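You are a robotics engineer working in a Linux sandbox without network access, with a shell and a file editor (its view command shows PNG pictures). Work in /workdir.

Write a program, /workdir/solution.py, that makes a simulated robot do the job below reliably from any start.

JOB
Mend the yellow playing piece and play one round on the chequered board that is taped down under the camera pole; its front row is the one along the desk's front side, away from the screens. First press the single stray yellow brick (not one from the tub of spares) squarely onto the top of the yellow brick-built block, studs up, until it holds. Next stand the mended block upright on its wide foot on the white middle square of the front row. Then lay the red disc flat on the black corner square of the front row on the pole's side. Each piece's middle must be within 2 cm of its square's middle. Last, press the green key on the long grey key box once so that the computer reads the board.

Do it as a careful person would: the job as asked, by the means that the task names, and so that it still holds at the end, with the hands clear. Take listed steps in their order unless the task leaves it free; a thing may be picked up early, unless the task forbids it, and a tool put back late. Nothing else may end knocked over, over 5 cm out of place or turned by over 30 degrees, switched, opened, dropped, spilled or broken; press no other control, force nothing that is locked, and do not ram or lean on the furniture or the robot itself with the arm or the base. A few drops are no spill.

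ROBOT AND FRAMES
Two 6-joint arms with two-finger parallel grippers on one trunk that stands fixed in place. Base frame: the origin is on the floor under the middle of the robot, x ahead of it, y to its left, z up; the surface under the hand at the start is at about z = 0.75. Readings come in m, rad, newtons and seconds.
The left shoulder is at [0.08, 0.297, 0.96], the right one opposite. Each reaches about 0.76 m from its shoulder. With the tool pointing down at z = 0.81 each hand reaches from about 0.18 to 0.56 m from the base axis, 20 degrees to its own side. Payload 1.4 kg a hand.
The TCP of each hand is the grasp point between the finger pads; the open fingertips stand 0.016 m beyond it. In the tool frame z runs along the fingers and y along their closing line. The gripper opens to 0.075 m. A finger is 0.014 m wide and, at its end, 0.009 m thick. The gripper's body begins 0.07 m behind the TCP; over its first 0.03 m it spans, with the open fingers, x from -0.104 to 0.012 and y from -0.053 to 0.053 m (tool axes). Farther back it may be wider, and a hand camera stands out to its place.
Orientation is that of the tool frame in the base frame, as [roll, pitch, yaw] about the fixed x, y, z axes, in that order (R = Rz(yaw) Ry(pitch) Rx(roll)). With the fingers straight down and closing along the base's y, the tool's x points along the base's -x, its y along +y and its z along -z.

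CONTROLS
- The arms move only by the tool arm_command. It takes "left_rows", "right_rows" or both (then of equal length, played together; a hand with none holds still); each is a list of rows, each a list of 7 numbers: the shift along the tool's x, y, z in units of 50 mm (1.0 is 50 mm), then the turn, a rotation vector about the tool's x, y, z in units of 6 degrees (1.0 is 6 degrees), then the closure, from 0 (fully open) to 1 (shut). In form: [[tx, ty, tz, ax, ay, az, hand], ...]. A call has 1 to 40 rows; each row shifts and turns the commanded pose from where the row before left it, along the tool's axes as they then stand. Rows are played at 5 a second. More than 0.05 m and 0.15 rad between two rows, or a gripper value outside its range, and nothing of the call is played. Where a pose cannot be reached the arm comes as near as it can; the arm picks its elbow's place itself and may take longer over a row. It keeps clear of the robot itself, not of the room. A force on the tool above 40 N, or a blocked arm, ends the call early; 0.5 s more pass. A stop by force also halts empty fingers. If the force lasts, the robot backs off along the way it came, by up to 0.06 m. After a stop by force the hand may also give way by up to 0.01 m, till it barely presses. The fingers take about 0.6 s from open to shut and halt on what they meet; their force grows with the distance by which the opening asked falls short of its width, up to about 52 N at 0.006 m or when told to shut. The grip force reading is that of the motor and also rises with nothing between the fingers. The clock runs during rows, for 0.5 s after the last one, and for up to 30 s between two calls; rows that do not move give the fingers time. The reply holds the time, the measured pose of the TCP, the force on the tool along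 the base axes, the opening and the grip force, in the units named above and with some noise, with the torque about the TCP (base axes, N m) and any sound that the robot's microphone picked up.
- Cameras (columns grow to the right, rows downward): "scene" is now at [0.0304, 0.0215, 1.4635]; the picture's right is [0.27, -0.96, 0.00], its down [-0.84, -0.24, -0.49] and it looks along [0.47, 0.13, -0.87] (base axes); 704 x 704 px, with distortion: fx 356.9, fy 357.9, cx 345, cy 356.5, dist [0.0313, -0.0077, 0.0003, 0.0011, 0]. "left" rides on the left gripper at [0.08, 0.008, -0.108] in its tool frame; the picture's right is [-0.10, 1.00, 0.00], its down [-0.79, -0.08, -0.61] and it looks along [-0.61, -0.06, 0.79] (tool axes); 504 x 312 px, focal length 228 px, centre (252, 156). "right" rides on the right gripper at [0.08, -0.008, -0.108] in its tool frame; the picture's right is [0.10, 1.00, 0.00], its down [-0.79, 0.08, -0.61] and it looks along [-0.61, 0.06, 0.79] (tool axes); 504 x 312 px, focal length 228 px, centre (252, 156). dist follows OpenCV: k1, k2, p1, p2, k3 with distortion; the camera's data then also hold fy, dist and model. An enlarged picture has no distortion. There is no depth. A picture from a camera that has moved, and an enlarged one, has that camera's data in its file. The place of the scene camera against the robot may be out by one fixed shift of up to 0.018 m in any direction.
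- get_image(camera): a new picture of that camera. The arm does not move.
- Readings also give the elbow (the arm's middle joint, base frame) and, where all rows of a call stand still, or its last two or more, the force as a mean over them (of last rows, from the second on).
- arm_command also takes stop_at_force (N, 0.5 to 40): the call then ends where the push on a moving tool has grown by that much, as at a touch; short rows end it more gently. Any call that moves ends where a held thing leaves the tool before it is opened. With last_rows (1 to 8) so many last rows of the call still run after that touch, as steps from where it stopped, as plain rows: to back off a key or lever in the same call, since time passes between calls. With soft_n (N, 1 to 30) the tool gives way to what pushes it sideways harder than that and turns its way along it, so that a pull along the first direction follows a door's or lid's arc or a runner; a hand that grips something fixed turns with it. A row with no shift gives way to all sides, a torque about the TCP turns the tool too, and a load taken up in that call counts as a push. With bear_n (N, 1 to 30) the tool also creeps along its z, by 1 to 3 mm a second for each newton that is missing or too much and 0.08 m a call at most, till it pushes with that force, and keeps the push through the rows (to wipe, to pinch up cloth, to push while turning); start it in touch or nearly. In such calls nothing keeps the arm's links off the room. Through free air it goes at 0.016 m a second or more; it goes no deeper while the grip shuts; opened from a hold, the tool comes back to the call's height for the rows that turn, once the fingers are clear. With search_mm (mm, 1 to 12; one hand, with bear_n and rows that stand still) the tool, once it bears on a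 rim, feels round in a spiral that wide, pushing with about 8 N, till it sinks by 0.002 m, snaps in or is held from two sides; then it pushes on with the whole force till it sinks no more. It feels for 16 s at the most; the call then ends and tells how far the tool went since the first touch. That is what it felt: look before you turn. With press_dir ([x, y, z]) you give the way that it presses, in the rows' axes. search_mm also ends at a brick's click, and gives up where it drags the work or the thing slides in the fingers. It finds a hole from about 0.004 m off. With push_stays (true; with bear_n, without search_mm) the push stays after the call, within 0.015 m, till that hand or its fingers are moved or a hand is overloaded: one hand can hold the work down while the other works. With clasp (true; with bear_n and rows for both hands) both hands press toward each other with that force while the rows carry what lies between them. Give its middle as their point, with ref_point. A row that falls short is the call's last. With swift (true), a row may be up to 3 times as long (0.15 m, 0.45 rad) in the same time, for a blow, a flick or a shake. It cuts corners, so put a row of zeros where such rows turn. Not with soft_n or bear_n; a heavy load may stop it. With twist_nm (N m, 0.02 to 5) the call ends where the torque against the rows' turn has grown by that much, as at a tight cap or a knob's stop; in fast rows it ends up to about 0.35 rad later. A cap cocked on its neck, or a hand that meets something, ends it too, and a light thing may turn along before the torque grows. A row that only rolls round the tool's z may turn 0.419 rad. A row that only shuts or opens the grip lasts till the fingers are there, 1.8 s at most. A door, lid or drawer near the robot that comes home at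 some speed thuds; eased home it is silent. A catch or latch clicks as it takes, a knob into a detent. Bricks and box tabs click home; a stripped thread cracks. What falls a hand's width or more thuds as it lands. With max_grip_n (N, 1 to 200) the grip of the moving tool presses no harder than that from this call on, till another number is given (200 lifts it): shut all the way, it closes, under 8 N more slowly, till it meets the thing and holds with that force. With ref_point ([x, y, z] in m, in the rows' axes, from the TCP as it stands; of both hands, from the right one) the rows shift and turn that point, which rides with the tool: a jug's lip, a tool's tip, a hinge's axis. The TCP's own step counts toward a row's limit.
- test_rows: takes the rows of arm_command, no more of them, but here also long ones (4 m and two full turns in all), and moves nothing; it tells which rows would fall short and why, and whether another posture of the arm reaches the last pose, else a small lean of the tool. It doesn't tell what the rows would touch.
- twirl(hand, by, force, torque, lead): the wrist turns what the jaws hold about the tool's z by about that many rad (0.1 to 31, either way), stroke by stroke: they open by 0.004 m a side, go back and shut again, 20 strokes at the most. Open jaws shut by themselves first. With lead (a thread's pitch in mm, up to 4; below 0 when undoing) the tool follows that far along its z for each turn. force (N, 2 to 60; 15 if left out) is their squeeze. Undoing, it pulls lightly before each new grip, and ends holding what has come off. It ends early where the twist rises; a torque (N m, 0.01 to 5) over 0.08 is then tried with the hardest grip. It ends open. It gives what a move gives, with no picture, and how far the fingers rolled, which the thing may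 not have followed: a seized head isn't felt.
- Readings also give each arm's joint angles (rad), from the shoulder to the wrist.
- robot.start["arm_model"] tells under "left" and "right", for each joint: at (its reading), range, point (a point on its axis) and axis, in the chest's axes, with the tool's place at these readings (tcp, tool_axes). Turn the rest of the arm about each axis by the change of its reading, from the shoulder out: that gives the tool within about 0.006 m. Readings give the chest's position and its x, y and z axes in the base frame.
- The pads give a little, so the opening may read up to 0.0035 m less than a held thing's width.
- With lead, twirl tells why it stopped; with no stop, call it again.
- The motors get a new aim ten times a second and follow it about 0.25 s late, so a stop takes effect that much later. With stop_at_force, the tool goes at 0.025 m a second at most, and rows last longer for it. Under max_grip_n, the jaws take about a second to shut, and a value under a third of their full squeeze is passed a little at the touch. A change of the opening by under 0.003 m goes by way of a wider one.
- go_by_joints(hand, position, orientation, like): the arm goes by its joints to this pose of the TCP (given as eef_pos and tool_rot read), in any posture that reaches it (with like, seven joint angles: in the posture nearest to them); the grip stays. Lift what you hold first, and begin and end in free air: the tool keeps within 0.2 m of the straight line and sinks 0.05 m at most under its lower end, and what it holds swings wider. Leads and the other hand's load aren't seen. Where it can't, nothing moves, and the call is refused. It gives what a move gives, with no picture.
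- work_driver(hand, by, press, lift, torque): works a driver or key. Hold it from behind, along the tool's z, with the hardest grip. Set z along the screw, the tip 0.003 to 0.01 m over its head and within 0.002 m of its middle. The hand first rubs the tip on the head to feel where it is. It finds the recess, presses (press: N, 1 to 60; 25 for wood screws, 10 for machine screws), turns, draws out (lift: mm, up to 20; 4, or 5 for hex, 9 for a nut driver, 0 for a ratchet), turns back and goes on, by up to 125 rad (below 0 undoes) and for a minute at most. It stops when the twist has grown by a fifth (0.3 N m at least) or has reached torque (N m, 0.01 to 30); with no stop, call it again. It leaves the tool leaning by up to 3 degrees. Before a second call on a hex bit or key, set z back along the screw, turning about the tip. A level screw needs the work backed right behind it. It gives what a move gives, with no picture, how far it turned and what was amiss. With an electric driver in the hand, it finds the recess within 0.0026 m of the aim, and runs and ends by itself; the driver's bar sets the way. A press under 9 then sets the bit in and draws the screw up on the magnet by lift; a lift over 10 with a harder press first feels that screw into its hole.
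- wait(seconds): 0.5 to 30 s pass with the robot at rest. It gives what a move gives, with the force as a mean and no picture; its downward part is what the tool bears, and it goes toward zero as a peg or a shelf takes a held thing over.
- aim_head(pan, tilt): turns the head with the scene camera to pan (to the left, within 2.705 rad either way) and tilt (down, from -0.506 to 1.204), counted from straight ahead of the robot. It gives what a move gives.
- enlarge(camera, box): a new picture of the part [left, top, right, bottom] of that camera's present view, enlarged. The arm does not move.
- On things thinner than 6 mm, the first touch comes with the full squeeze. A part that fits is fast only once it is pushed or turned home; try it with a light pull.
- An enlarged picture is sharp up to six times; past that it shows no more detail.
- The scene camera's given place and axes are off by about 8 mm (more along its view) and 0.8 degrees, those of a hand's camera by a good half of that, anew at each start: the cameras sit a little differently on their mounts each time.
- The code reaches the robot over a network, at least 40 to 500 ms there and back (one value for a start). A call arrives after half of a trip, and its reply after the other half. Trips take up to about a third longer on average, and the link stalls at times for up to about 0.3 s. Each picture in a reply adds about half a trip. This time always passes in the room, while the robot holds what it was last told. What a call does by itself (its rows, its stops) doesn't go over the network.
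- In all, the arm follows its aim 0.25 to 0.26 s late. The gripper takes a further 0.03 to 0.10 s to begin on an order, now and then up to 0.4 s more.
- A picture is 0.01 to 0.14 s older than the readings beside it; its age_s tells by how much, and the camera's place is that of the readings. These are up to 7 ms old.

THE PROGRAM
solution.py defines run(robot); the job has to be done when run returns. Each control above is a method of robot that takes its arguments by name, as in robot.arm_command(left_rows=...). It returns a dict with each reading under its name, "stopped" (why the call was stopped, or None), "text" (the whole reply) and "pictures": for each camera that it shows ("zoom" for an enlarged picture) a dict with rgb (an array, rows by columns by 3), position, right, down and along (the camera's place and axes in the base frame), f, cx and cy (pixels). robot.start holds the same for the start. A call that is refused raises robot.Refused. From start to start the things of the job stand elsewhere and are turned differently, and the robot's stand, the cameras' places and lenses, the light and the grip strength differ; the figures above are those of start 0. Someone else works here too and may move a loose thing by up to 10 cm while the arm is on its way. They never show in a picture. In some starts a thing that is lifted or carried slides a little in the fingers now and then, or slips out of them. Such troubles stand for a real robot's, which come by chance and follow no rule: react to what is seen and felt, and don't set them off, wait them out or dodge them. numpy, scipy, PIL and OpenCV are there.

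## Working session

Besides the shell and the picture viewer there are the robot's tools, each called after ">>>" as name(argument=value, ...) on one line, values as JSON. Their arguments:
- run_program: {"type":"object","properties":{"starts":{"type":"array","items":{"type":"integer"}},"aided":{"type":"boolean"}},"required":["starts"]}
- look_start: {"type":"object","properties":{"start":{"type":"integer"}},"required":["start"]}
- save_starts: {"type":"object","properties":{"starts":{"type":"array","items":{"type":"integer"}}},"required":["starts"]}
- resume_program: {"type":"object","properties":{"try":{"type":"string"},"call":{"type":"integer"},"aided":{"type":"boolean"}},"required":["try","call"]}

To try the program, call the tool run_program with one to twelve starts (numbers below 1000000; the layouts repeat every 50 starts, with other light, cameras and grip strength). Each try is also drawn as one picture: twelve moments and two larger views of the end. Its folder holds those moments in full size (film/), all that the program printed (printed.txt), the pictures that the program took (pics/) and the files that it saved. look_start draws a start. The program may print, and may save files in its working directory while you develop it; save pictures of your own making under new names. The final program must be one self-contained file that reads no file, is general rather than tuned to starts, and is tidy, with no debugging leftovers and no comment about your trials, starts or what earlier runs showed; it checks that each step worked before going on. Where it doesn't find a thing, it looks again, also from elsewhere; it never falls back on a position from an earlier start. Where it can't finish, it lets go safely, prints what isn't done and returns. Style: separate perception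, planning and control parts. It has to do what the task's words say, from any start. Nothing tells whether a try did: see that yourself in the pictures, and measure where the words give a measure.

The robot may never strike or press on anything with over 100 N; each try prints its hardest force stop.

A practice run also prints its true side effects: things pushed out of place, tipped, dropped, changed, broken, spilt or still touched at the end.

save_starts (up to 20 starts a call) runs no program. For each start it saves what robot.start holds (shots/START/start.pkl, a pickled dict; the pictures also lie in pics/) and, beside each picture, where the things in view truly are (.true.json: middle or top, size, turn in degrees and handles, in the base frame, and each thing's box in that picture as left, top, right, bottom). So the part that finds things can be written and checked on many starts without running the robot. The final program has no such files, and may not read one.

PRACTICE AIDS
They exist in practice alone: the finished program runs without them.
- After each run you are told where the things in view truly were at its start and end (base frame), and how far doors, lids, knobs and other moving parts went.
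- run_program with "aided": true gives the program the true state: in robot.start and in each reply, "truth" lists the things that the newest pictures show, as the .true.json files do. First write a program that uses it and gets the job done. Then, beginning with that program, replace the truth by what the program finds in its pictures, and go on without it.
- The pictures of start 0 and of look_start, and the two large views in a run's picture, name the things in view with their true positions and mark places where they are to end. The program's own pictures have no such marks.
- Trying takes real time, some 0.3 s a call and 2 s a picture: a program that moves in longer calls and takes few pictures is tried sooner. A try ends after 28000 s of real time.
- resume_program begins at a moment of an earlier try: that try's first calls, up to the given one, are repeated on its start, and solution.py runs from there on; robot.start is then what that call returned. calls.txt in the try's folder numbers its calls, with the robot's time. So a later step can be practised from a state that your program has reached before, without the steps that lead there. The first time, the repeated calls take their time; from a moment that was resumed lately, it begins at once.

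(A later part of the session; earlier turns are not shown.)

```bash
cd /workdir; cat src/h_job.py
```

```text
LOOK_HEIGHT, CARRY_HEIGHT = 60 * MM, 35 * MM
FIRM_GRIP, GENTLE_GRIP = 200, 20                               # N
BRICK_FORCES, KEY_FORCE = (11, 13, 15, 16.5), 7                # N; bricks come apart under much more


class Carrier:
    """Picks up one piece with one arm, carries it and sets it down."""

    def __init__(self, arm, piece, grasp):
        self.arm, self.piece, self.grasp = arm, piece, grasp
        self.origin = None

    @property
    def pose(self):
        """The pose of the piece in the fingers."""
        return self.arm.pose @ self.grasp.hold

    @property
    def holding(self):
        return self.origin is not None and self.arm.opening > self.grasp.width - 5 * MM

    def tool_for(self, pose):
        return pose @ inverse(self.grasp.hold)

    def pick_up(self, pose, obstacles):
        arm, piece, camera = self.arm, self.piece, self.arm.camera
        missing, up = f"the {piece.name} is not where it was", pose[2, :3]
        gap = apply(pose, piece.corners)[:, 2].max() - apply(self.tool_for(pose), Z * FINGERTIP)[2] + 7 * MM
        arm.travel(shift(Z * LOOK_HEIGHT) @ self.tool_for(pose), obstacles, opening=self.grasp.width + 2 * FINGER_PLAY)
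        pose = required(sight_piece(camera, piece, pose), missing)
        arm.move(shift(Z * LOOK_HEIGHT) @ self.tool_for(pose))
        for _ in range(3):
            arm.run_in(self.tool_for(pose @ shift(up * gap)), 1.5 * MM)
            pose = required(track_piece(camera, piece, pose), missing)
            offset = (inverse(pose) @ self.pose)[:3, 3]
            if np.linalg.norm(np.cross(offset, up)) < 2.5 * MM:
                break
        arm.rise(-offset @ up, step=5 * MM)
        pose = required(track_piece(camera, piece, pose), missing)
        arm.rise(-max((inverse(pose) @ self.pose)[:3, 3] @ up, 0))
        arm.set_opening(0, max_grip_n=FIRM_GRIP if piece is BRICK else GENTLE_GRIP)
        if abs(arm.opening - self.grasp.width) > 5 * MM:
            raise Setback(f"the fingers missed the {piece.name}")
        self.origin = pose
        arm.rise(CARRY_HEIGHT, step=10 * MM)
        self.check_hold()

    def check_hold(self):
        """Measures anew how the piece sits in the fingers, where it may have slid."""
        if not self.holding:
            raise Setback(f"the {self.piece.name} slipped out of the fingers")
        hold = gauge_hold(self.arm.camera, self.arm.pose, self.piece, self.grasp)
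        self.grasp = self.grasp._replace(hold=required(hold, f"the {self.piece.name} is askew in the fingers"))

    def carry_over(self, goal, obstacles, height=CARRY_HEIGHT):
        self.arm.travel(shift(Z * height) @ self.tool_for(goal), obstacles, apply(self.grasp.hold, self.piece.corners))
        self.check_hold()

    def set_down(self, goal):
        self.arm.run_in(self.tool_for(shift(Z * 6 * MM) @ goal))
        self.arm.touch_down(self.pose[2, 3] - goal[2, 3])
        self.release()

    def release(self):
        self.origin = None
        self.arm.set_opening(self.grasp.width + FINGER_PLAY)
        self.arm.rise(LOOK_HEIGHT, step=10 * MM)

    def put_back(self, obstacles):
        """Sets a piece that is still held down where it came from."""
        self.arm.rise(20 * MM)
        if self.holding:
            above = shift(Z * 45 * MM) @ self.tool_for(self.origin)
            self.arm.travel(above, obstacles, apply(self.grasp.hold, self.piece.corners))
            self.arm.run_in(above, tries=1)
            self.arm.touch_down(0, limit=70 * MM)
        self.release()


def seat_brick(carrier, block, seat):
    """Lowers the held brick until its tubes sit on the block's studs; returns the block's pose."""
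    arm = carrier.arm

    def look():
        pose = required(track_piece(arm.camera, BLOCK, block, BRICK.placed(carrier.pose)), "the block is not in sight")
        return pose, (inverse(pose @ seat) @ carrier.pose)[:3, 3]

    for _ in range(8):
        arm.run_in(carrier.tool_for(block @ seat @ shift(Z * 4 * MM)), 0.8 * MM, 3)
        carrier.check_hold()
        block, offset = look()
        if np.hypot(*offset[:2]) < 1.1 * MM:
            arm.rise(-offset[2] - 4 * MM, step=2 * MM)
            block, offset = look()
            if np.hypot(*offset[:2]) < 1.1 * MM and offset[2] < 0.8 * MM:
                return block
            arm.rise(10 * MM)
    raise Setback("the brick does not sit on the studs")


def press_brick_on(carrier, block, seat):
    """Presses the held brick on, a little harder each time, until lifting it lifts the block."""
    arm = carrier.arm
    for force in BRICK_FORCES:
        block = seat_brick(carrier, block, seat)
        seated = arm.command
        arm.press(force)
        arm.move(seated, step=8 * MM)
        arm.move(shift(Z * 18 * MM) @ arm.pose, step=5 * MM)
        carrier.check_hold()
        seen = track_piece(arm.camera, BLOCK, shift(Z * 6 * MM) @ block, BRICK.placed(carrier.pose), 12 * MM)
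        seen = required(seen, "the block is not in sight")
        if (inverse(seen @ seat) @ carrier.pose)[2, 3] < 2 * MM:
            carrier.set_down(block @ seat)
            return
        block = seen
    raise Setback("the brick does not hold")


VIEWPOINTS = [(0.0, 1.0, 0.38), (0.5, 0.95, 0.38), (-0.5, 0.95, 0.38), (0.0, 1.2, 0.25)]   # pan, tilt, hands' y
PLACING_TOLERANCE = 14 * MM
MOST_STEPS = 16


class Job:
    """Looks at the desk, does the first step that is still open, and looks again."""

    def __init__(self, robot):
        self.link = Link(robot)
        self.head = HeadCamera(self.link)
        self.arms = {side: Arm(self.link, side) for side in ("left", "right")}
        self.chains = {side: arm.chain for side, arm in self.arms.items()}
        self.board = self.pole = self.keys = self.carrier = None
        self.pieces = {}
        self.brick_holds = self.key_pressed = False

    def obstacles(self, *left_out):
        fixed = [] if self.pole is None else fixed_obstacles(self.board, self.pole, self.keys)
        return fixed + [box for piece, pose in self.pieces.items() if piece not in left_out
                        for box in piece_obstacles(piece, pose)]

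    def park(self, aside=VIEWPOINTS[0][2]):
        """Takes both hands up and out of the head camera's way."""
        for arm in self.arms.values():
            side = np.sign(arm.chain.turret[1])
            goal = tool_pose([0.26, side * aside, 0.97], np.arctan2(side * aside - arm.chain.turret[1], 0.2))
            if np.linalg.norm(difference(goal, arm.command)) > 0.01:
                arm.travel(goal, self.obstacles())

    def search(self, find, complaint):
        """What `find` gives from the first viewpoint at which it gives anything."""
        for pan, tilt, aside in VIEWPOINTS:
            self.park(aside)
            self.head.aim(pan, tilt)
            found = find()
            if found is not None:
                return found
        raise Setback(complaint)

    def survey(self):
        """Finds the board, its front row, the pole and the green key."""
        board = self.head.calibrate(self.search(lambda: find_taped_board(self.head), "the taped board was not found"))
        self.keys = self.search(lambda: find_green_key(self.head), "the green key was not found")
        self.board = facing_front(board, self.keys)
        self.pole = self.search(lambda: find_pole(self.head.look(), self.board), "the camera pole was not found")

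    def inspect(self):
        """Finds the loose pieces as they lie now."""
        found = {}

        def all_pieces():
            found.update(find_pieces(self.head, self.board))
            if BRICK in found and BLOCK in found:
                found.pop(MENDED, None)
            elif MENDED in found:
                found.pop(BLOCK, None)
                found.pop(BRICK, None)
            return found if DISC in found and (MENDED in found or {BRICK, BLOCK} <= found.keys()) else None

        self.pieces = self.search(all_pieces, "not all of the pieces were found")
        self.brick_holds &= MENDED in self.pieces
        if MENDED in self.pieces and not self.brick_holds:
            block = self.pieces.pop(MENDED)
            self.pieces.update({BLOCK: block, BRICK: block @ shift(Z * BLOCK.height)})

    def square(self, piece):
        """The middle of the square in the front row on which a piece belongs."""
        column = np.sign(self.pole[1]) if piece is DISC else 0
        return self.board @ shift([-SQUARE[0], column * SQUARE[1], 0])

    def is_placed(self, piece):
        pose = self.pieces[piece]
        return is_upright(pose) and level_distance(pose[:3, 3], self.square(piece)[:3, 3]) < PLACING_TOLERANCE

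    def start_transfer(self, piece, goals, costs, *landing_on):
        """Plans a piece's way to one of the goals and picks it up; returns that goal."""
        pose = self.pieces[piece]
        plan = plan_transfer(self.chains, piece, pose, goals, costs, self.obstacles(piece),
                             self.obstacles(piece, *landing_on))
        required(plan, f"the {piece.name} is out of reach")
        self.carrier = Carrier(self.arms[plan.side], piece, plan.grasp)
        self.carrier.pick_up(pose, self.obstacles())
        return plan.goal

    def mend(self):
        block = self.pieces[BLOCK]
        seat = inverse(block) @ self.start_transfer(BRICK, *goals_on_block(block), BLOCK)
        carrier = self.carrier
        beyond = -unit(carrier.tool_for(block @ seat)[:3, 0] * [1, 1, 0]) * 10 * MM
        carrier.carry_over(shift(beyond) @ block @ seat, self.obstacles(BRICK), 25 * MM)
        block = required(sight_piece(carrier.arm.camera, BLOCK, block, BRICK.placed(carrier.pose)),
                         "the block is not where it was")
        carrier.arm.move(carrier.tool_for(block @ seat @ shift(Z * 20 * MM)))
        block = required(track_piece(carrier.arm.camera, BLOCK, block, BRICK.placed(carrier.pose)),
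                         "the block is not where it was")
        press_brick_on(carrier, block, seat)
        self.brick_holds = True

    def place(self, piece):
        apart = np.sign(self.pole[1]) * Y * (1 if piece is DISC else -1)
        offsets = np.array([3 * apart, 3 * apart - 6 * X, 6 * apart]) * MM
        goal = self.start_transfer(piece, *goals_on_square(self.square(piece), offsets))
        carrier, on_board, board = self.carrier, inverse(self.board) @ goal, self.board
        carrier.carry_over(goal, self.obstacles(piece))
        for spread in (15 * MM, 4 * MM):
            merit, board = fit_board(carrier.arm.camera.look(hidden=piece.placed(carrier.pose)), board, spread)
            if merit < BOARD_MERIT:
                raise Setback("the hand camera does not see the board")
            carrier.arm.move(carrier.tool_for(shift(Z * 25 * MM) @ board @ on_board))
        carrier.check_hold()
        carrier.set_down(board @ on_board)

    def press_key(self):
        self.keys = keys = self.search(lambda: find_green_key(self.head), "the green key was not found")
        obstacles = self.obstacles()
        merit, side, tool = plan_key_press(self.chains, apply(keys, Z * KEY_HEIGHT), obstacles[:2] + obstacles[3:])
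        if merit < 0:
            raise Setback("the green key is out of reach")
        arm, on_keys = self.arms[side], inverse(keys) @ tool
        arm.travel(shift(Z * LOOK_HEIGHT) @ tool, obstacles, opening=0, max_grip_n=GENTLE_GRIP)
        for height in (30 * MM, 10 * MM):
            keys = required(sight_keys(arm.camera, keys), "the green key is not where it was")
            arm.run_in(keys @ shift(Z * height) @ on_keys)
        keys = required(sight_keys(arm.camera, keys), "the green key is not where it was")
        offset = (inverse(keys) @ arm.pose - on_keys)[:3, 3]
        if np.hypot(*offset[:2]) > 4 * MM:
            raise Setback("the fingertips are not over the green key")
        self.key_pressed = True
        arm.touch_down(offset[2] + 2 * MM)
        arm.press(KEY_FORCE)
        arm.rise(LOOK_HEIGHT + 20 * MM, step=10 * MM)

    def open_steps(self):
        """The steps that are not done, each with the call that does it."""
        placed = {piece: piece in self.pieces and self.is_placed(piece) for piece in (MENDED, DISC)}
        steps = [("press the brick onto the block", self.mend, self.brick_holds),
                 ("stand the block on its square", lambda: self.place(MENDED), placed[MENDED]),
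                 ("lay the disc on its square", lambda: self.place(DISC), placed[DISC]),
                 ("press the green key", self.press_key, self.key_pressed)]
        return [(name, call) for name, call, done in steps if not done]

    def recover(self):
        """Lets go of anything held and lifts the hands off the desk."""
        if self.carrier is not None and self.carrier.origin is not None:
            self.carrier.put_back(self.obstacles(self.carrier.piece))
        for arm in self.arms.values():
            if arm.pose[2, 3] < DESK_LEVEL + 0.08:
                arm.rise(LOOK_HEIGHT)

    def work(self):
        self.survey()
        for _ in range(MOST_STEPS):
            self.inspect()
            steps = self.open_steps()
            if not steps or self.key_pressed:
                break
            try:
                steps[0][1]()
            except Setback as setback:
                print(f"Could not {steps[0][0]}: {setback}")
                self.recover()
        self.park()


def run(robot):
    job = Job(robot)
    try:
        job.work()
    except (Setback, robot.Refused) as trouble:
        print(f"Giving up: {trouble}")
    left = [name for name, _ in job.open_steps()]
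    print("Not done: " + "; ".join(left) if left else "All steps are done.")
```

```bash
cd /workdir; cat src/a_geom.py src/b_shapes.py src/d_find.py
```

```text
"""Mend the yellow block, set it and the red disc on the taped board, press the green key.

The file has four parts: geometry, perception, planning and control. Poses are 4 x 4
matrices in the base frame, lengths are in metres and angles in radians.
"""
import copy
import functools
import itertools
from collections import namedtuple

import cv2
import numpy as np
from scipy.ndimage import gaussian_filter1d
from scipy.optimize import minimize
from scipy.spatial.transform import Rotation

# ======================================================================================
# Geometry
# ======================================================================================

MM = 0.001
DEG = np.pi / 180
X, Y, Z = np.eye(3)
CORNERS = np.array(list(itertools.product((-1, 1), repeat=3)))


def rotation(vector):
    """The matrix of a rotation vector."""
    return cv2.Rodrigues(np.asarray(vector, float))[0]


def rotvec(matrix):
    """The rotation vector of a matrix."""
    return Rotation.from_matrix(matrix).as_rotvec()


def frame(axes=np.eye(3), origin=(0, 0, 0)):
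    pose = np.eye(4)
    pose[:3, :3], pose[:3, 3] = axes, origin
    return pose


def turn(vector):
    return frame(rotation(vector))


def shift(vector):
    return frame(origin=vector)


def inverse(pose):
    return np.linalg.inv(pose)


def apply(pose, points):
    """Points of a pose's frame in its parent frame; with a stack of poses, once for each."""
    origin = pose[:3, 3] if pose.ndim == 2 else pose[..., None, :3, 3]
    return np.asarray(points) @ np.swapaxes(pose[..., :3, :3], -1, -2) + origin


def turned_about(pose, vector, point):
    """The pose after a rotation about a point, both given in the pose's parent frame."""
    return shift(point) @ turn(vector) @ shift(-np.asarray(point)) @ pose


def difference(goal, pose):
    """Shift and rotation vector, along the base axes, that take a pose to a goal."""
    return np.r_[goal[:3, 3] - pose[:3, 3], rotvec(goal[:3, :3] @ pose[:3, :3].T)]


def displaced(pose, step):
    """The pose after a step as `difference` gives it."""
    return frame(rotation(step[3:]) @ pose[:3, :3], pose[:3, 3] + step[:3])


def levelled(pose):
    """The pose with its z axis upright."""
    return frame(rotation(Z * heading(pose[:3, 0])), pose[:3, 3])


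def dot(a, b):
    return (a * b).sum(-1)


def unit(vector):
    return vector / (np.linalg.norm(vector, axis=-1, keepdims=True) + 1e-12)


def heading(vector):
    return np.arctan2(vector[1], vector[0])


def level_distance(a, b):
    return float(np.hypot(a[0] - b[0], a[1] - b[1]))


def circle(count):
    angles = np.linspace(0, 2 * np.pi, count, endpoint=False)
    return np.c_[np.cos(angles), np.sin(angles), np.zeros(count)]


def steps_within(limit, step):
    """Evenly spaced values from -limit to limit, zero among them."""
    count = int(round(limit / step))
    return np.linspace(-limit, limit, 2 * count + 1) if count else [0]


# ======================================================================================
# Perception: what the things look like
# ======================================================================================

DESK_LEVEL = 0.75
BOARD_LEVEL = DESK_LEVEL + 3 * MM
KEY_BOX_LEVEL = DESK_LEVEL + 30 * MM

STUD_PITCH = 8 * MM
BRICK_SIZE = np.array([31.8, 15.8, 9.6]) * MM
DISC_RADIUS, DISC_HEIGHT = 24.5 * MM, 6 * MM
SQUARE = np.array([59, 58]) * MM               # in depth, along a row
PAPER = 1.5 * SQUARE + 11 * MM                 # half the board with its white margin
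KEY_PITCH, KEY_RECESS, KEY_CAP, KEY_HEIGHT = 34 * MM, 25.5 * MM, 20.6 * MM, 5 * MM


def line_edge(a, b, spacing=0.9 * MM):
    """An edge is a stack of points, their tangents and the way they face (zero for any way)."""
    points = np.linspace(a, b, int(np.linalg.norm(np.subtract(b, a)) / spacing) + 2)[1:-1]
    return np.stack(np.broadcast_arrays(points, unit(np.subtract(b, a)), np.zeros(3)))


def ring_edge(middle, radius, count, facing):
    ring = circle(count)
    return np.stack(np.broadcast_arrays(middle + radius * ring, np.cross(ring, Z), facing))


def box_edges(middle, size, spacing=0.9 * MM):
    corners = np.unique(middle + CORNERS * size / 2, axis=0)
    return [line_edge(a, b, spacing) for a, b in itertools.combinations(corners, 2) if np.count_nonzero(a != b) == 1]


class Shape:
    """A rigid thing as its edges and the boxes (middle, size) that can hide them."""

    def __init__(self, edges, boxes=(), middle=(0, 0, 0)):
        self.points, self.tangents, self.facing = np.concatenate(edges, 1)
        self.boxes, self.middle = boxes, np.array(middle, float)

    def visible_edges(self, pose, eye):
        """Points and tangents, in the shape's frame, of the edges that an eye can see."""
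        sight = unit(apply(inverse(pose), eye) - self.points) + 1e-9
        seen = (dot(self.facing, sight) > 0.12) | ~self.facing.any(1)
        for middle, size in self.boxes:
            near = (middle - size / 2 + 1e-5 - self.points) / sight
            far = (middle + size / 2 - 1e-5 - self.points) / sight
            enters, leaves = np.minimum(near, far).max(1), np.maximum(near, far).min(1)
            seen &= ~((enters < leaves) & (leaves > 0))
        return self.points[seen], self.tangents[seen]


class Piece(Shape):
    """A loose thing. Its origin lies in the middle of its underside.

    `solids` are the corners of its convex parts and `attitudes` the turns in which it can lie,
    upright first. `widths` pairs each axis along which it can be pinched with its width there.
    """

    def __init__(self, name, colour, height, edges, boxes, solids, widths, downs, symmetry):
        super().__init__(edges, boxes, Z * height / 2)
        self.name, self.colour, self.height = name, colour, height
        self.solids, self.corners = solids, np.concatenate(solids)
        self.span = np.linalg.norm(np.ptp(self.corners, axis=0))
        self.widths, self.symmetry = widths, symmetry
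        self.attitudes = [np.eye(4)] + [turn(unit(np.cross(Z, down) + 1e-9 * X) * np.arccos(-unit(down)[2]))
                                        for down in downs]

    def placed(self, pose):
        return [apply(pose, solid) for solid in self.solids]

    def resting(self, attitude, spot):
        """The pose in which the piece lies on a spot, turned as the attitude is."""
        middle, lowest = apply(attitude, self.middle), apply(attitude, self.corners)[:, 2].min()
        return shift(spot - [middle[0], middle[1], lowest]) @ attitude

    def settled(self, pose, spot):
        """The resting pose on a spot that is nearest to a measured pose."""
        mirrored = [attitude[2, :3] * [side, side, 1] for attitude in self.attitudes for side in (1, -1)]
        up = pose[:3, :3] @ max(mirrored, key=lambda axis: axis @ pose[2, :3])
        return self.resting(turn(np.cross(up, Z)) @ frame(pose[:3, :3]), spot)

    def resting_poses(self, spot):
        """Every way in which the piece can lie on a spot."""
        poses = []
        for attitude in self.attitudes:
            period = self.symmetry if abs(attitude[2, 2]) > 0.99 else 2 * np.pi
            poses += [self.resting(turn(Z * yaw) @ attitude, spot) for yaw in np.arange(0, period, 10 * DEG)]
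        return poses


def is_upright(pose):
    return pose[2, 2] > np.cos(20 * DEG)


def brick_piece(name, storeys):
    """The single brick (no storeys), or a foot of two bricks with so many storeys on it."""
    height = (storeys + 1) * BRICK_SIZE[2]
    columns = STUD_PITCH * np.array([-1.5, -0.5, 0.5, 1.5])
    studs = [(x, y, height) for x in columns for y in columns[1:3]]
    seats = [(0, 0, level * BRICK_SIZE[2]) for level in range(bool(storeys), storeys + 1)]
    if storeys:
        seats += [(0, -STUD_PITCH, 0), (0, STUD_PITCH, 0)]
        studs += [(x, y, BRICK_SIZE[2]) for x in columns for y in columns[::3]]
    boxes = [(seat + Z * BRICK_SIZE[2] / 2, BRICK_SIZE) for seat in seats]
    solids = [middle + CORNERS * size / 2 for middle, size in boxes]
    edges = [edge for box in boxes for edge in box_edges(*box)]
    for stud in np.array(studs):
        solids.append(np.r_[circle(8), circle(8) + Z * 0.75] * 2.4 * MM + stud)
        edges += [ring_edge(stud + Z * 1.8 * MM, 2.35 * MM, 16, Z), ring_edge(stud + Z * 1.8 * MM, 0.85 * MM, 8, Z),
                  ring_edge(stud, 2.4 * MM, 16, circle(16))]
    edges += [ring_edge(X * x * STUD_PITCH, 3.2 * MM, 20, -Z) for x in (-1, 0, 1) if not storeys]
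    flank = Y * storeys * BRICK_SIZE[2] + Z * STUD_PITCH if storeys else Y
    return Piece(name, "yellow", height, edges, boxes, solids, widths=[(X, BRICK_SIZE[0]), (Y, BRICK_SIZE[1])],
                 downs=[flank, X, Z], symmetry=np.pi)


def disc_piece():
    rim = circle(32) * DISC_RADIUS
    edges = [ring_edge(Z * (DISC_HEIGHT - 0.3 * MM), DISC_RADIUS - 0.2 * MM, 120, Z),
             ring_edge(Z * 0.3 * MM, DISC_RADIUS - 0.2 * MM, 120, circle(120))]
    return Piece("disc", "red", DISC_HEIGHT, edges, [], [np.r_[rim, rim + Z * DISC_HEIGHT]],
                 widths=[(axis, 2 * DISC_RADIUS) for axis in circle(24)[:12]], downs=[], symmetry=1 * DEG)


def board_shape():
    """The board; its origin lies in the middle square and x runs from the front row to the back."""
    edges = box_edges(np.zeros(3), np.r_[2 * PAPER, 0], 3 * MM)
    for row, column in ((0, 0), (-1, -1), (-1, 1), (1, -1), (1, 1)):
        edges += box_edges(np.r_[SQUARE * [row, column], 0], np.r_[SQUARE, 0], 2 * MM)
    return Shape(edges)


def key_shape():
    """Three keys in a row along x; the origin lies on the box's top, under the first."""
    edges, boxes = [], []
    for place in np.arange(3)[:, None] * X * KEY_PITCH:
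        edges += box_edges(place, (X + Y) * KEY_RECESS)
        edges += box_edges(place + Z * (KEY_HEIGHT - 0.7 * MM), (X + Y) * KEY_CAP)
        boxes.append((place + Z * 2 * MM, (X + Y) * KEY_CAP + Z * 4 * MM))
    return Shape(edges, boxes)


BRICK, BLOCK, MENDED = brick_piece("brick", 0), brick_piece("block", 2), brick_piece("mended block", 3)
DISC, BOARD, KEYS = disc_piece(), board_shape(), key_shape()

FINGER_EDGES = np.array([                      # tool x, distance behind the pad, tool z
    [[6.1, 0.2, -2.4], [6.2, 3.3, -52.4]],
    [[5.2, 0.0, 14.5], [-3.8, 0.0, 14.6]],
    [[-8.5, -0.3, 11.1], [-37.7, 1.2, -21.6]],
    [[7.7, 2.2, 9.6], [7.9, 5.6, -10.3]],
    [[8.1, 6.3, -15.3], [8.1, 16.7, -40.0]]]) * MM
FINGER_EDGE_POINTS = (20, 4, 14, 10, 14)


def gripper_solids(tool, opening):
    """The corners of the two fingers and of the body behind them, for masking what they hide."""
    finger = np.r_[FINGER_EDGES.reshape(-1, 3), [[-45 * MM, 18 * MM, -52 * MM]]] + Y * opening / 2
    body = (CORNERS * [55, 53, 20] + [-47, 0, -75]) * MM
    return [apply(tool, solid) for solid in (finger, finger * [1, -1, 1], body)]


# ======================================================================================
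# Perception: finding the things
# ======================================================================================

SEARCH_RADIUS = 0.9                            # around the robot's base


def is_taped(view, board):
    """Whether strips of tape stick out beside the paper's corners."""
    ends = np.array([[[*(corner[:2] * (PAPER + offset * MM)), 0] for offset in (np.r_[4, -7], np.r_[-7, 4])]
                     for corner in CORNERS[::2]])
    grey = cv2.GaussianBlur(view.rgb.mean(2).astype(np.float32), (0, 0), 1)
    white = np.median(view.values_at(grey, apply(board, PATTERN_POINTS[PATTERN_WHITE > 0])))
    return (view.values_at(grey, apply(board, ends)).min(1) > 0.45 * white).sum() >= 2


def find_taped_board(camera):
    """The taped board's pose, but for quarter turns, or None."""
    grid = np.arange(-SEARCH_RADIUS, SEARCH_RADIUS, 14 * MM)
    spots = np.array([(x, y, BOARD_LEVEL) for x in grid for y in grid if x > 0.1 and np.hypot(x, y) < SEARCH_RADIUS])
    poses = np.concatenate([[turn(Z * yaw)] * len(spots) for yaw in np.arange(6) * 15 * DEG])
    poses[:, :3, 3] = np.tile(spots, (6, 1))
    scores = pattern_scores(camera.look(), poses)
    while scores.max() > 0.4:
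        guess = poses[scores.argmax()]
        scores[np.linalg.norm(poses[:, :3, 3] - guess[:3, 3], axis=1) < 0.12] = 0
        view = camera.look(guess[:3, 3], 0.32)
        merit, board = fit_board(view, guess, 15 * MM)
        if merit > BOARD_MERIT and is_taped(view, board):
            return board
    return None


def find_green_key(camera):
    """The pose of the row of keys that begins with a green one, or None."""
    fits = [(KEY_MERIT, None)]
    for spot in colour_spots(camera.look(), "green", KEY_BOX_LEVEL + KEY_HEIGHT):
        if np.hypot(*spot[:2]) < SEARCH_RADIUS:
            view = camera.look(spot, 0.2)
            guesses = [shift(spot - Z * KEY_HEIGHT) @ turn(Z * yaw) for yaw in np.arange(0, 360, 3) * DEG]
            fits.append(EdgeFitter(view).search(KEYS, guesses, 6 * MM))
    return max(fits, key=lambda fit: fit[0])[1]


def facing_front(board, keys):
    """The board turned so that its rows run along the desk, like the keys, and row -1 is in front."""
    back = np.cross(Z, keys[:3, 0])
    back *= np.sign(back @ board[:3, 3])
    return max((board @ turn(Z * quarter * np.pi / 2) for quarter in range(4)), key=lambda pose: pose[:3, 0] @ back)


def find_pole(view, board):
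    """The foot of the dark upright pole beside the board, in the board's frame, or None."""
    feet = np.r_[np.arange(-0.2, -0.11, 2 * MM), np.arange(0.11, 0.2, 2 * MM)][:, None] * Y
    axes = apply(board, feet)[:, None] + np.linspace(0.04, 0.36, 60)[:, None] * Z
    across = unit(np.cross(axes - view.origin, Z))
    light = np.log(view.rgb.mean(2).astype(np.float32) + 10)
    left, core_left, core, core_right, right = (view.values_at(light, axes + across * offset * MM)
                                                for offset in (-17, -6, 0, 6, 17))
    ridge = np.clip(np.minimum(left, right) - np.median([core_left, core, core_right], 0), -0.3, 0.5).mean(1)
    return feet[ridge.argmax()] if ridge.max() > 0.2 else None


def is_on_board(spot, board):
    return (abs(apply(inverse(board), spot)[:2]) < PAPER + 20 * MM).all()


def put_on_desk(view, piece, pose, board):
    """The pose moved along the line of sight until the piece rests on the desk or the board."""
    middle = apply(pose, piece.middle)
    level = BOARD_LEVEL if is_on_board(middle, board) else DESK_LEVEL
    height = apply(piece.settled(pose, np.zeros(3)), piece.middle)[2]
    return piece.settled(pose, view.on_level(view.project(middle), level + height) - Z * height)


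def lies_alone(view, spot, board):
    """Whether a spot is on the board or has bare desk around it, not the wall of a tub or a panel."""
    if is_on_board(spot, board):
        return True
    grey = view.rgb.min(2).astype(np.float32)
    black, white = np.percentile(view.values_at(grey, apply(board, PATTERN_POINTS)), [30, 85])
    around = view.values_at(grey, spot + circle(36) * np.arange(8, 76, 2)[:, None, None] * MM)
    return (around.max(0) < black + 0.15 * (white - black)).mean() > 1 / 3


def find_pieces(camera, board):
    """The poses of the loose pieces that are in view, by piece."""
    whole, fits = camera.look(), []
    for colour, pieces in (("yellow", (BRICK, BLOCK, MENDED)), ("red", (DISC,))):
        for spot in colour_spots(whole, colour, DESK_LEVEL + 10 * MM):
            if np.hypot(*spot[:2]) < SEARCH_RADIUS and lies_alone(whole, spot, board):
                view = camera.look(spot, 0.12)
                for piece in pieces:
                    pose, evidence = fit_piece(view, piece, piece.resting_poses(spot - Z * 10 * MM), 30 * MM)
                    if pose is not None and abs(apply(pose, piece.corners)[:, 2].min() - DESK_LEVEL) < 35 * MM:
                        fits.append((evidence, piece, put_on_desk(view, piece, pose, board)))
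    found = {}
    for _, piece, pose in sorted(fits, key=lambda fit: -fit[0]):
        middle = apply(pose, piece.middle)
        taken = any(other is piece or {other, piece} == {BLOCK, MENDED} or
                    other.colour == piece.colour and level_distance(middle, apply(place, other.middle)) < 17 * MM
                    for other, place in found.items())
        if not taken:
            found[piece] = pose
    return found


def sight_piece(camera, piece, expected, hidden=()):
    """A piece's pose as a hand camera sees it within some centimetres of a rough pose, or None."""
    middle = apply(expected, piece.middle)
    spots = colour_spots(camera.look(hidden=hidden), piece.colour, middle[2])
    for spot in sorted(spots, key=lambda spot: level_distance(spot, middle)):
        if level_distance(spot, middle) < 70 * MM:
            view = camera.look(spot, 0.1, hidden)
            guesses = [shift(spot - middle + unit(spot - view.origin) * depth) @ turned_about(expected, Z * yaw, middle)
                       for yaw in steps_within(min(20 * DEG, piece.symmetry), 10 * DEG)
                       for depth in steps_within(20 * MM, 10 * MM)]
            pose, _ = fit_piece(view, piece, guesses, 20 * MM, tilt=4 * DEG, depth=5 * MM)
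            if pose is not None:
                return pose
    return None


def track_piece(camera, piece, expected, hidden=(), radius=8 * MM):
    """A piece's pose as a hand camera sees it close to where it was last seen, or None."""
    view = camera.look(apply(expected, piece.middle), piece.span + 8 * MM, hidden)
    return fit_piece(view, piece, [expected], radius, tilt=3 * DEG, depth=4 * MM)[0]


def gauge_hold(camera, tool, piece, grasp):
    """How a piece sits in the fingers, as its pose in the tool frame, or None if it is not seen there."""
    expected = tool @ grasp.hold
    edges = EdgeFitter(camera.look(apply(expected, piece.middle), piece.span + 8 * MM))
    pinch = apply(tool, Z * 10 * MM)
    near, far = ([turned_about(expected, tool[:3, 1] * angle, pinch) for angle in steps_within(limit, 3 * DEG)]
                 for limit in (6 * DEG, 45 * DEG))
    score, pose = edges.search(piece, near, 3 * MM)
    if score < 0.75:
        score, pose = max((score + 0.03, pose), edges.search(piece, far, 12 * MM), key=lambda fit: fit[0])
    hold = inverse(tool) @ pose
    line = hold[:3, :3] @ grasp.axis
    hold = turned_about(hold, np.cross(line, Y * np.sign(line[1])), apply(hold, piece.middle))
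    return hold if score > HELD_MERIT else None


def sight_keys(camera, expected):
    """The pose of the row of keys as a hand camera sees it near a rough pose, or None."""
    cap = apply(expected, Z * KEY_HEIGHT)
    for spot in colour_spots(camera.look(), "green", cap[2]):
        if level_distance(spot, cap) < 70 * MM:
            view = camera.look(spot + expected[:3, 0] * KEY_PITCH / 2, 0.12)
            guesses = poses_around(KEYS, shift(spot - cap) @ expected, view.origin, 4 * DEG, 6 * DEG, 24 * MM)
            merit, keys = EdgeFitter(view).search(KEYS, guesses, 5 * MM)
            if merit > KEY_MERIT:
                return keys
    return None
```

```bash
cd /workdir; cat src/c_fit.py
```

```text
# ======================================================================================
# Perception: fitting shapes to pictures
# ======================================================================================

PIECE_MERIT, HELD_MERIT, BOARD_MERIT, KEY_MERIT = 0.45, 0.5, 0.6, 0.62      # a true fit scores more than this


class View:
    """A picture with the pose of its camera and the solids that are known to block its sight."""

    def __init__(self, picture, pose, hidden=()):
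        self.rgb, self.pose = picture["rgb"], pose
        self.origin = self.pose[:3, 3]
        self.focal = np.array([picture["f"], picture.get("fy") or picture["f"]])
        self.centre = np.array([picture["cx"], picture["cy"]]) - 0.5
        self.size = np.array(self.rgb.shape[1::-1])
        if picture.get("dist") is not None:
            matrix = np.array([[self.focal[0], 0, self.centre[0]], [0, self.focal[1], self.centre[1]], [0, 0, 1]])
            self.rgb = cv2.undistort(self.rgb, matrix, np.array(picture["dist"], float))
        self.open = 1 - cv2.dilate(self.outline(hidden), np.ones((7, 7), np.uint8)).astype(np.float32)

    @staticmethod
    def stated_pose(picture):
        axes = np.array([picture["right"], picture["down"], picture["along"]]).T
        return frame(Rotation.from_matrix(axes).as_matrix(), picture["position"])

    def around(self, point, radius):
        """The part of the view within a radius of a point."""
        part, middle, half = copy.copy(self), self.project(point), radius * self.scale_at(point)
        low = np.clip(middle - half, 0, self.size - 32).astype(int)
        high = np.clip(middle + half, low + 32, self.size).astype(int)
        part.rgb, part.open = (image[low[1]:high[1], low[0]:high[0]] for image in (self.rgb, self.open))
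        part.centre, part.size = self.centre - low, high - low
        return part

    def local(self, points):
        return (np.asarray(points) - self.origin) @ self.pose[:3, :3]

    def project(self, points):
        local = self.local(points)
        return local[..., :2] / np.maximum(local[..., 2:], 1e-3) * self.focal + self.centre

    def rays(self, pixels):
        flat = (np.asarray(pixels, float) - self.centre) / self.focal
        return unit(np.concatenate([flat, np.ones_like(flat[..., :1])], -1) @ self.pose[:3, :3].T)

    def on_level(self, pixels, height):
        """Where the pixels' rays meet a level plane."""
        rays = self.rays(pixels)
        return self.origin + rays * (height - self.origin[2]) / np.minimum(rays[..., 2:], -1e-3)

    def values_at(self, image, points):
        return sample(image, self.project(points))

    def scale_at(self, point):
        """Pixels to the metre at a point."""
        return self.focal[0] / self.local(point)[2]

    def outline(self, solids, scale=1.0):
        """The mask of convex solids, each given by its corners."""
        mask = np.zeros((int(self.size[1] * scale), int(self.size[0] * scale)), np.uint8)
        for corners in solids:
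            pixels = np.clip((self.project(corners) + 0.5) * scale - 0.5, -2e4, 2e4)
            cv2.fillConvexPoly(mask, cv2.convexHull(np.round(pixels * 16).astype(np.int32)), 1, shift=4)
        return mask

    def edge_normals(self, points, tangents):
        """The pixels of points on edges, and the edges' normals in the picture."""
        pixels = self.project(points)
        along = self.project(points + tangents * 1e-4) - pixels
        return pixels, unit(np.stack([along[..., 1], -along[..., 0]], -1))


def sample(image, pixels):
    """Values of an image between its pixels; zero outside."""
    flat = np.ascontiguousarray(pixels, np.float32).reshape(-1, pixels.shape[-2], 2)
    values = cv2.remap(image, flat, None, cv2.INTER_LINEAR, borderValue=0)
    return values.reshape(pixels.shape[:-1] + image.shape[2:])


class EdgeFitter:
    """Finds the pose at which a shape's edges lie on the edges of one view, tilting it only if allowed."""

    BINS = 8

    def __init__(self, view, may_tilt=True):
        self.view = view
        self.damping = np.diag([1e4] * 3 + [30 if may_tilt else 1e12] * 2 + [30])
        rgb = view.rgb.astype(np.float32)
        light = rgb[..., :2].mean(2)
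        norm = 32 * (cv2.GaussianBlur(light, (0, 0), 5) + 15)
        self.tensor = np.zeros(light.shape + (2,), np.float32)
        for channel in (light, light - rgb[..., 2]):
            smooth = cv2.GaussianBlur(channel, (0, 0), 0.8)
            gx, gy = cv2.Scharr(smooth, cv2.CV_32F, 1, 0) / norm, cv2.Scharr(smooth, cv2.CV_32F, 0, 1) / norm
            self.tensor += np.dstack([gx * gx - gy * gy, 2 * gx * gy])

    @staticmethod
    def _across(tensor, normals):
        nx, ny = normals[..., 0], normals[..., 1]
        return np.sqrt(np.clip(tensor[..., 0] * (nx * nx - ny * ny) + tensor[..., 1] * 2 * nx * ny, 0, None))

    def _profiles(self, pixels, normals, offsets):
        """Edge strength along each point's normal."""
        spots = pixels[:, None] + normals[:, None] * offsets[:, None]
        return self._across(sample(self.tensor, spots), normals[:, None])

    def _edges(self, shape, pose):
        points, tangents = shape.visible_edges(pose, self.view.origin)
        clear = self.view.values_at(self.view.open, apply(pose, points)) > 0.9
        return points[clear], tangents[clear]

    def _in_picture(self, pose, points, tangents):
        return self.view.edge_normals(apply(pose, points), tangents @ pose[:3, :3].T)

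    def score(self, shape, pose):
        """From 0 to 1: how well the picture shows the edges of the shape at this pose."""
        points, tangents = self._edges(shape, pose)
        if len(points) < 40:
            return 0.0
        strength = self._profiles(*self._in_picture(pose, points, tangents), np.array([-0.7, 0, 0.7])).max(1)
        return float((strength / (strength + 0.03)).mean())

    def refine(self, shape, pose, widths=(3, 2, 1.5, 1.5, 1.2, 1.2)):
        """Draws the shape's edges onto the nearest edges of the picture."""
        for width in widths:
            points, tangents = self._edges(shape, pose)
            if len(points) < 40:
                break
            pixels, normals = self._in_picture(pose, points, tangents)
            offsets = np.arange(-2.5 * width - 2, 2.5 * width + 2.01, 0.25)
            strength = gaussian_filter1d(self._profiles(pixels, normals, offsets), 3.5, axis=1)
            peaks = (strength >= np.roll(strength, 1, 1)) & (strength > np.roll(strength, -1, 1))
            peaks[:, [0, -1]] = False
            merit = peaks * strength / (strength + 0.04) * np.exp(-0.5 * (offsets / (1.5 * width)) ** 2)
            targets = pixels + normals * offsets[merit.argmax(1), None]
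            for _ in range(4):
                placed = apply(pose, points)
                local = self.view.local(placed)
                miss = ((self.view.project(placed) - targets) * normals).sum(1)
                slope = np.c_[normals, -(normals * local[:, :2]).sum(1) / local[:, 2]] / local[:, 2:]
                slope = slope @ self.view.pose[:3, :3].T * self.view.focal[0]
                jacobian = np.c_[slope, np.cross(placed - pose[:3, 3], slope)]
                weighted = jacobian.T * merit.max(1) / (1 + (miss / (0.6 * width)) ** 2)
                pose = displaced(pose, -np.linalg.solve(weighted @ jacobian + self.damping, weighted @ miss))
        return pose

    def _response_maps(self):
        """Half-size maps of edge strength, one for each edge direction."""
        maps = []
        for normal in circle(2 * self.BINS)[:self.BINS].astype(np.float32):
            strength = self._across(self.tensor, normal)
            strength = cv2.GaussianBlur(cv2.dilate(strength / (strength + 0.05), np.ones((3, 3))), (0, 0), 1.2)
            strength = strength[::2, ::2]
            maps.append((strength - 0.7 * cv2.GaussianBlur(strength, (0, 0), 3.5)) * self.view.open[::2, ::2])
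        return np.array(maps)

    def search(self, shape, guesses, radius, tries=4):
        """Slides each guess over the picture by up to `radius`; returns the best score and pose."""
        scale = self.view.scale_at(apply(guesses[0], shape.middle))
        reach = int(np.clip(radius * scale / 2, 2, 24))
        maps = np.pad(self._response_maps, [(0, 0), (2 * reach,) * 2, (2 * reach,) * 2])
        windows = np.lib.stride_tricks.sliding_window_view(maps, (2 * reach + 1,) * 2, (1, 2))
        found, seen_at = [], None
        for pose in guesses:
            if seen_at is None or np.trace(seen_at[:3, :3].T @ pose[:3, :3]) < 1 + 2 * np.cos(12 * DEG):
                seen_at = pose
                points, tangents = (a[::2] for a in shape.visible_edges(pose, self.view.origin))
            pixels, normals = self._in_picture(pose, points, tangents)
            bins = np.round(heading(normals.T) / np.pi * self.BINS).astype(int) % self.BINS
            cells = np.clip(np.round(pixels / 2).astype(int) + reach, 0, np.array(windows.shape[2:0:-1]) - 1)
            response = windows[bins, cells[:, 1], cells[:, 0]].mean(0)
            row, column = np.unravel_index(response.argmax(), response.shape)
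            found.append((response.max(), pose, 2 * (np.array([column, row]) - reach)))
        results = []
        for _, pose, slide in sorted(found, key=lambda item: -item[0])[:tries]:
            step = self.view.pose[:3, :2] @ slide / self.view.scale_at(apply(pose, shape.middle))
            pose = self.refine(shape, shift(step) @ pose)
            results.append((self.score(shape, pose), pose))
        return max(results, key=lambda item: item[0])


def poses_around(shape, pose, eye, tilt, yaw, depth):
    """Guesses around a pose, within so much tilt, yaw and distance from the eye."""
    middle = apply(pose, shape.middle)
    sight = unit(middle - eye)
    across = unit(np.cross(Z, sight))
    return [shift(sight * d) @ turned_about(pose, a * across + b * np.cross(across, Z) + c * Z, middle)
            for c in steps_within(yaw, 3 * DEG) for a in steps_within(tilt, 3 * DEG)
            for b in steps_within(tilt, 4 * DEG) for d in steps_within(depth, 4 * MM)]


def colour_mask(rgb, colour):
    red, green, blue = np.moveaxis(cv2.GaussianBlur(rgb.astype(np.float32), (0, 0), 0.7), 2, 0)
    if colour == "yellow":
        mask = (green - blue > 0.45 * green + 5) & (green > 0.55 * red) & (green < 1.1 * red)
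    elif colour == "red":
        mask = red - np.maximum(green, blue) > 0.5 * red + 5
    else:
        mask = (green - red > 0.3 * green + 5) & (green - blue > 0.2 * green + 3)
    return mask.astype(np.uint8)


def colour_spots(view, colour, level):
    """The places on a level where patches of a colour lie that are about as large as a piece."""
    mask = cv2.morphologyEx(colour_mask(view.rgb, colour) * (view.open > 0), cv2.MORPH_CLOSE, np.ones((3, 3)))
    _, _, stats, centres = cv2.connectedComponentsWithStats(mask)
    spots = view.on_level(centres[1:], level)
    sizes = [np.sqrt(area) / view.scale_at(spot) for area, spot in zip(stats[1:, cv2.CC_STAT_AREA], spots)]
    return [spot for spot, size in zip(spots, sizes) if 8 * MM < size < 70 * MM]


class OutlineFitter:
    """Compares a piece's outline with the patches of its colour in one view."""

    RESOLUTION = 1.2 / MM

    def __init__(self, view, colour, spot):
        self.view, self.scale = view, self.RESOLUTION / view.scale_at(spot)
        size = tuple((view.size * self.scale).astype(int))
        evidence = (colour_mask(view.rgb, colour) - np.float32(0.5)) * view.open
        self.evidence = cv2.resize(evidence, size, interpolation=cv2.INTER_AREA)
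        self.open = cv2.resize(view.open, size, interpolation=cv2.INTER_AREA)

    def _template(self, piece, pose):
        """Weights that ask for the colour inside the outline, and for none in a rim around it."""
        inside = self.view.outline(piece.placed(pose), self.scale)
        rim = (cv2.dilate(inside, np.ones((7, 7), np.uint8)) - inside) * self.open
        inside = inside * self.open
        return inside / max(inside.sum(), 50) - rim / max(rim.sum(), 50)

    def score(self, piece, pose):
        """Up to 1: how well the picture shows the piece's outline at this pose."""
        return float((self._template(piece, pose) * self.evidence).sum())

    def slide(self, piece, pose, radius):
        """Slides a pose over the picture by up to `radius`; returns the best score and pose."""
        reach, template = int(radius * self.RESOLUTION), self._template(piece, pose)
        x, y, width, height = cv2.boundingRect((template != 0).astype(np.uint8))
        if not width:
            return 0.0, pose
        window = np.pad(self.evidence, reach)[y:y + height + 2 * reach, x:x + width + 2 * reach]
        response = cv2.matchTemplate(window, template[y:y + height, x:x + width], cv2.TM_CCORR)
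        _, score, _, place = cv2.minMaxLoc(response)
        middle = apply(pose, piece.middle)
        pixel = self.view.project(middle) + (np.array(place) - reach) / self.scale
        return score, shift(self.view.on_level(pixel, middle[2]) - middle) @ pose


def fit_piece(view, piece, guesses, radius, tilt=0.0, depth=0.0):
    """Finds a piece by its outline among the guesses and then by its edges.

    Returns the pose, or None, and the evidence for it, which grows with the length of edge that fits.
    """
    middle = apply(guesses[0], piece.middle)
    view = view.around(middle, piece.span / 2 + radius + 6 * MM)
    outlines = OutlineFitter(view, piece.colour, middle)
    rough = sorted((outlines.slide(piece, guess, radius) for guess in guesses), key=lambda fit: -fit[0])
    distinct = []
    for score, pose in rough:
        alike = any(np.linalg.norm(difference(pose, other)[3:]) < 25 * DEG for other in distinct)
        if score > max(0.4, rough[0][0] - 0.12) and len(distinct) < 4 and not alike:
            distinct.append(pose)
    edges, fits = EdgeFitter(view, may_tilt=tilt > 0), [(None, 0.0)]
    for pose in distinct:
        yaw = min(6 * DEG, piece.symmetry)
        score, pose = edges.search(piece, poses_around(piece, pose, view.origin, tilt, yaw, depth), 4 * MM, 3)
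        outline, length = outlines.score(piece, pose), len(piece.visible_edges(pose, view.origin)[0])
        if score * outline > PIECE_MERIT:
            fits.append((pose, (score - 0.4) * length * outline ** 2))
    return max(fits, key=lambda fit: fit[1])


def board_pattern():
    """Points spread over the board and a little beyond it, and whether each is white."""
    along = np.array([-108, -93, -78, -58, -39, -19, 0, 19, 39, 58, 78, 93, 108]) * MM
    points = np.array(list(itertools.product(along, along, [0])))
    square = np.round(points[:, :2] / SQUARE)
    black = (abs(square).max(1) <= 1) & (square.sum(1) % 2 == 0)
    return points, ((abs(points[:, :2]) < PAPER).all(1) & ~black).astype(np.float32)


PATTERN_POINTS, PATTERN_WHITE = board_pattern()


def pattern_scores(view, poses):
    """For each pose of the board, the correlation of its pattern with what the picture shows."""
    image = np.dstack([cv2.GaussianBlur(view.rgb.min(2).astype(np.float32), (0, 0), 1) / 255, view.open])
    scores = []
    for part in np.array_split(poses, len(poses) // 4000 + 1):
        grey, weight = np.moveaxis(view.values_at(image, apply(part, PATTERN_POINTS)), -1, 0)
        total = weight.sum(1, keepdims=True) + 1e-6
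        grey, white = (values - dot(values, weight)[:, None] / total for values in (grey, PATTERN_WHITE))
        spread = np.sqrt((dot(grey ** 2, weight) + 0.003 * total[:, 0]) * dot(white ** 2, weight)) + 1e-6
        scores.append(dot(grey * white, weight) / spread * np.minimum(total[:, 0] / 50, 1))
    return np.concatenate(scores)


def fit_board(view, pose, spread):
    """The merit and pose of the board, searched within about `spread` of a guess."""
    scatter = np.random.default_rng(0).normal(size=(6000, 6)) * np.r_[[spread] * 3, [3 * DEG] * 3]
    for share in (1, 0.5, 0.3, 0.15):
        poses = np.repeat(pose[None], len(scatter), 0)
        poses[1:, :3, :3] = Rotation.from_rotvec(scatter[1:, 3:] * share).as_matrix() @ pose[:3, :3]
        poses[1:, :3, 3] += scatter[1:, :3] * share
        best = poses[np.argsort(-pattern_scores(view, poses))[:5]]
        pose = displaced(pose, np.mean([difference(other, pose) for other in best], 0))
    edges = EdgeFitter(view)
    pose = edges.refine(BOARD, pose, widths=(8, 6, 4, 3, 2, 1.5, 1.2))
    return min(edges.score(BOARD, pose), pattern_scores(view, pose[None])[0]), pose


def calibrate_mount(picture, tool, opening):
    """The hand camera's pose in the tool frame, corrected so that the fingers' edges fit."""
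    view = View(picture, inverse(tool) @ View.stated_pose(picture))
    points = np.concatenate([np.linspace(a, b, n) for (a, b), n in zip(FINGER_EDGES, FINGER_EDGE_POINTS)])
    tangents = np.repeat(unit(FINGER_EDGES[:, 1] - FINGER_EDGES[:, 0]), FINGER_EDGE_POINTS, 0)
    points, tangents = (np.r_[a, a * [1, -1, 1]] for a in (points + Y * opening / 2, tangents))
    nx, ny = view.edge_normals(points, tangents)[1].T
    grey = cv2.GaussianBlur(np.log(view.rgb.astype(np.float32).mean(2) + 10), (0, 0), 0.9)
    gradient = np.dstack([cv2.Sobel(grey, cv2.CV_32F, 1, 0), cv2.Sobel(grey, cv2.CV_32F, 0, 1)]) / 8

    def merit(offsets):
        gx, gy = np.moveaxis(sample(gradient, view.project(points - offsets[:, None])), -1, 0)
        strength = np.clip(abs(gx * nx + gy * ny) - abs(gx * ny - gy * nx), 0, None)
        return (strength / (strength + 0.04)).mean(1)

    sideways, forward = np.arange(-12, 12.1, 0.6), np.arange(-22, 22.1, 1.5)
    grid = np.array(list(itertools.product(sideways, sideways, forward))) @ view.pose[:3, :3].T
    best = grid[np.concatenate([merit(part * MM) for part in np.array_split(grid, 16)]).argmax()]
    simplex = best + np.r_[np.zeros((1, 3)), np.eye(3) / 2]
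    result = minimize(lambda offset: -merit(offset[None] * MM)[0], best, method="Nelder-Mead",
                      options=dict(initial_simplex=simplex, xatol=0.02, fatol=1e-4))
    return shift(result.x * MM) @ view.pose
```

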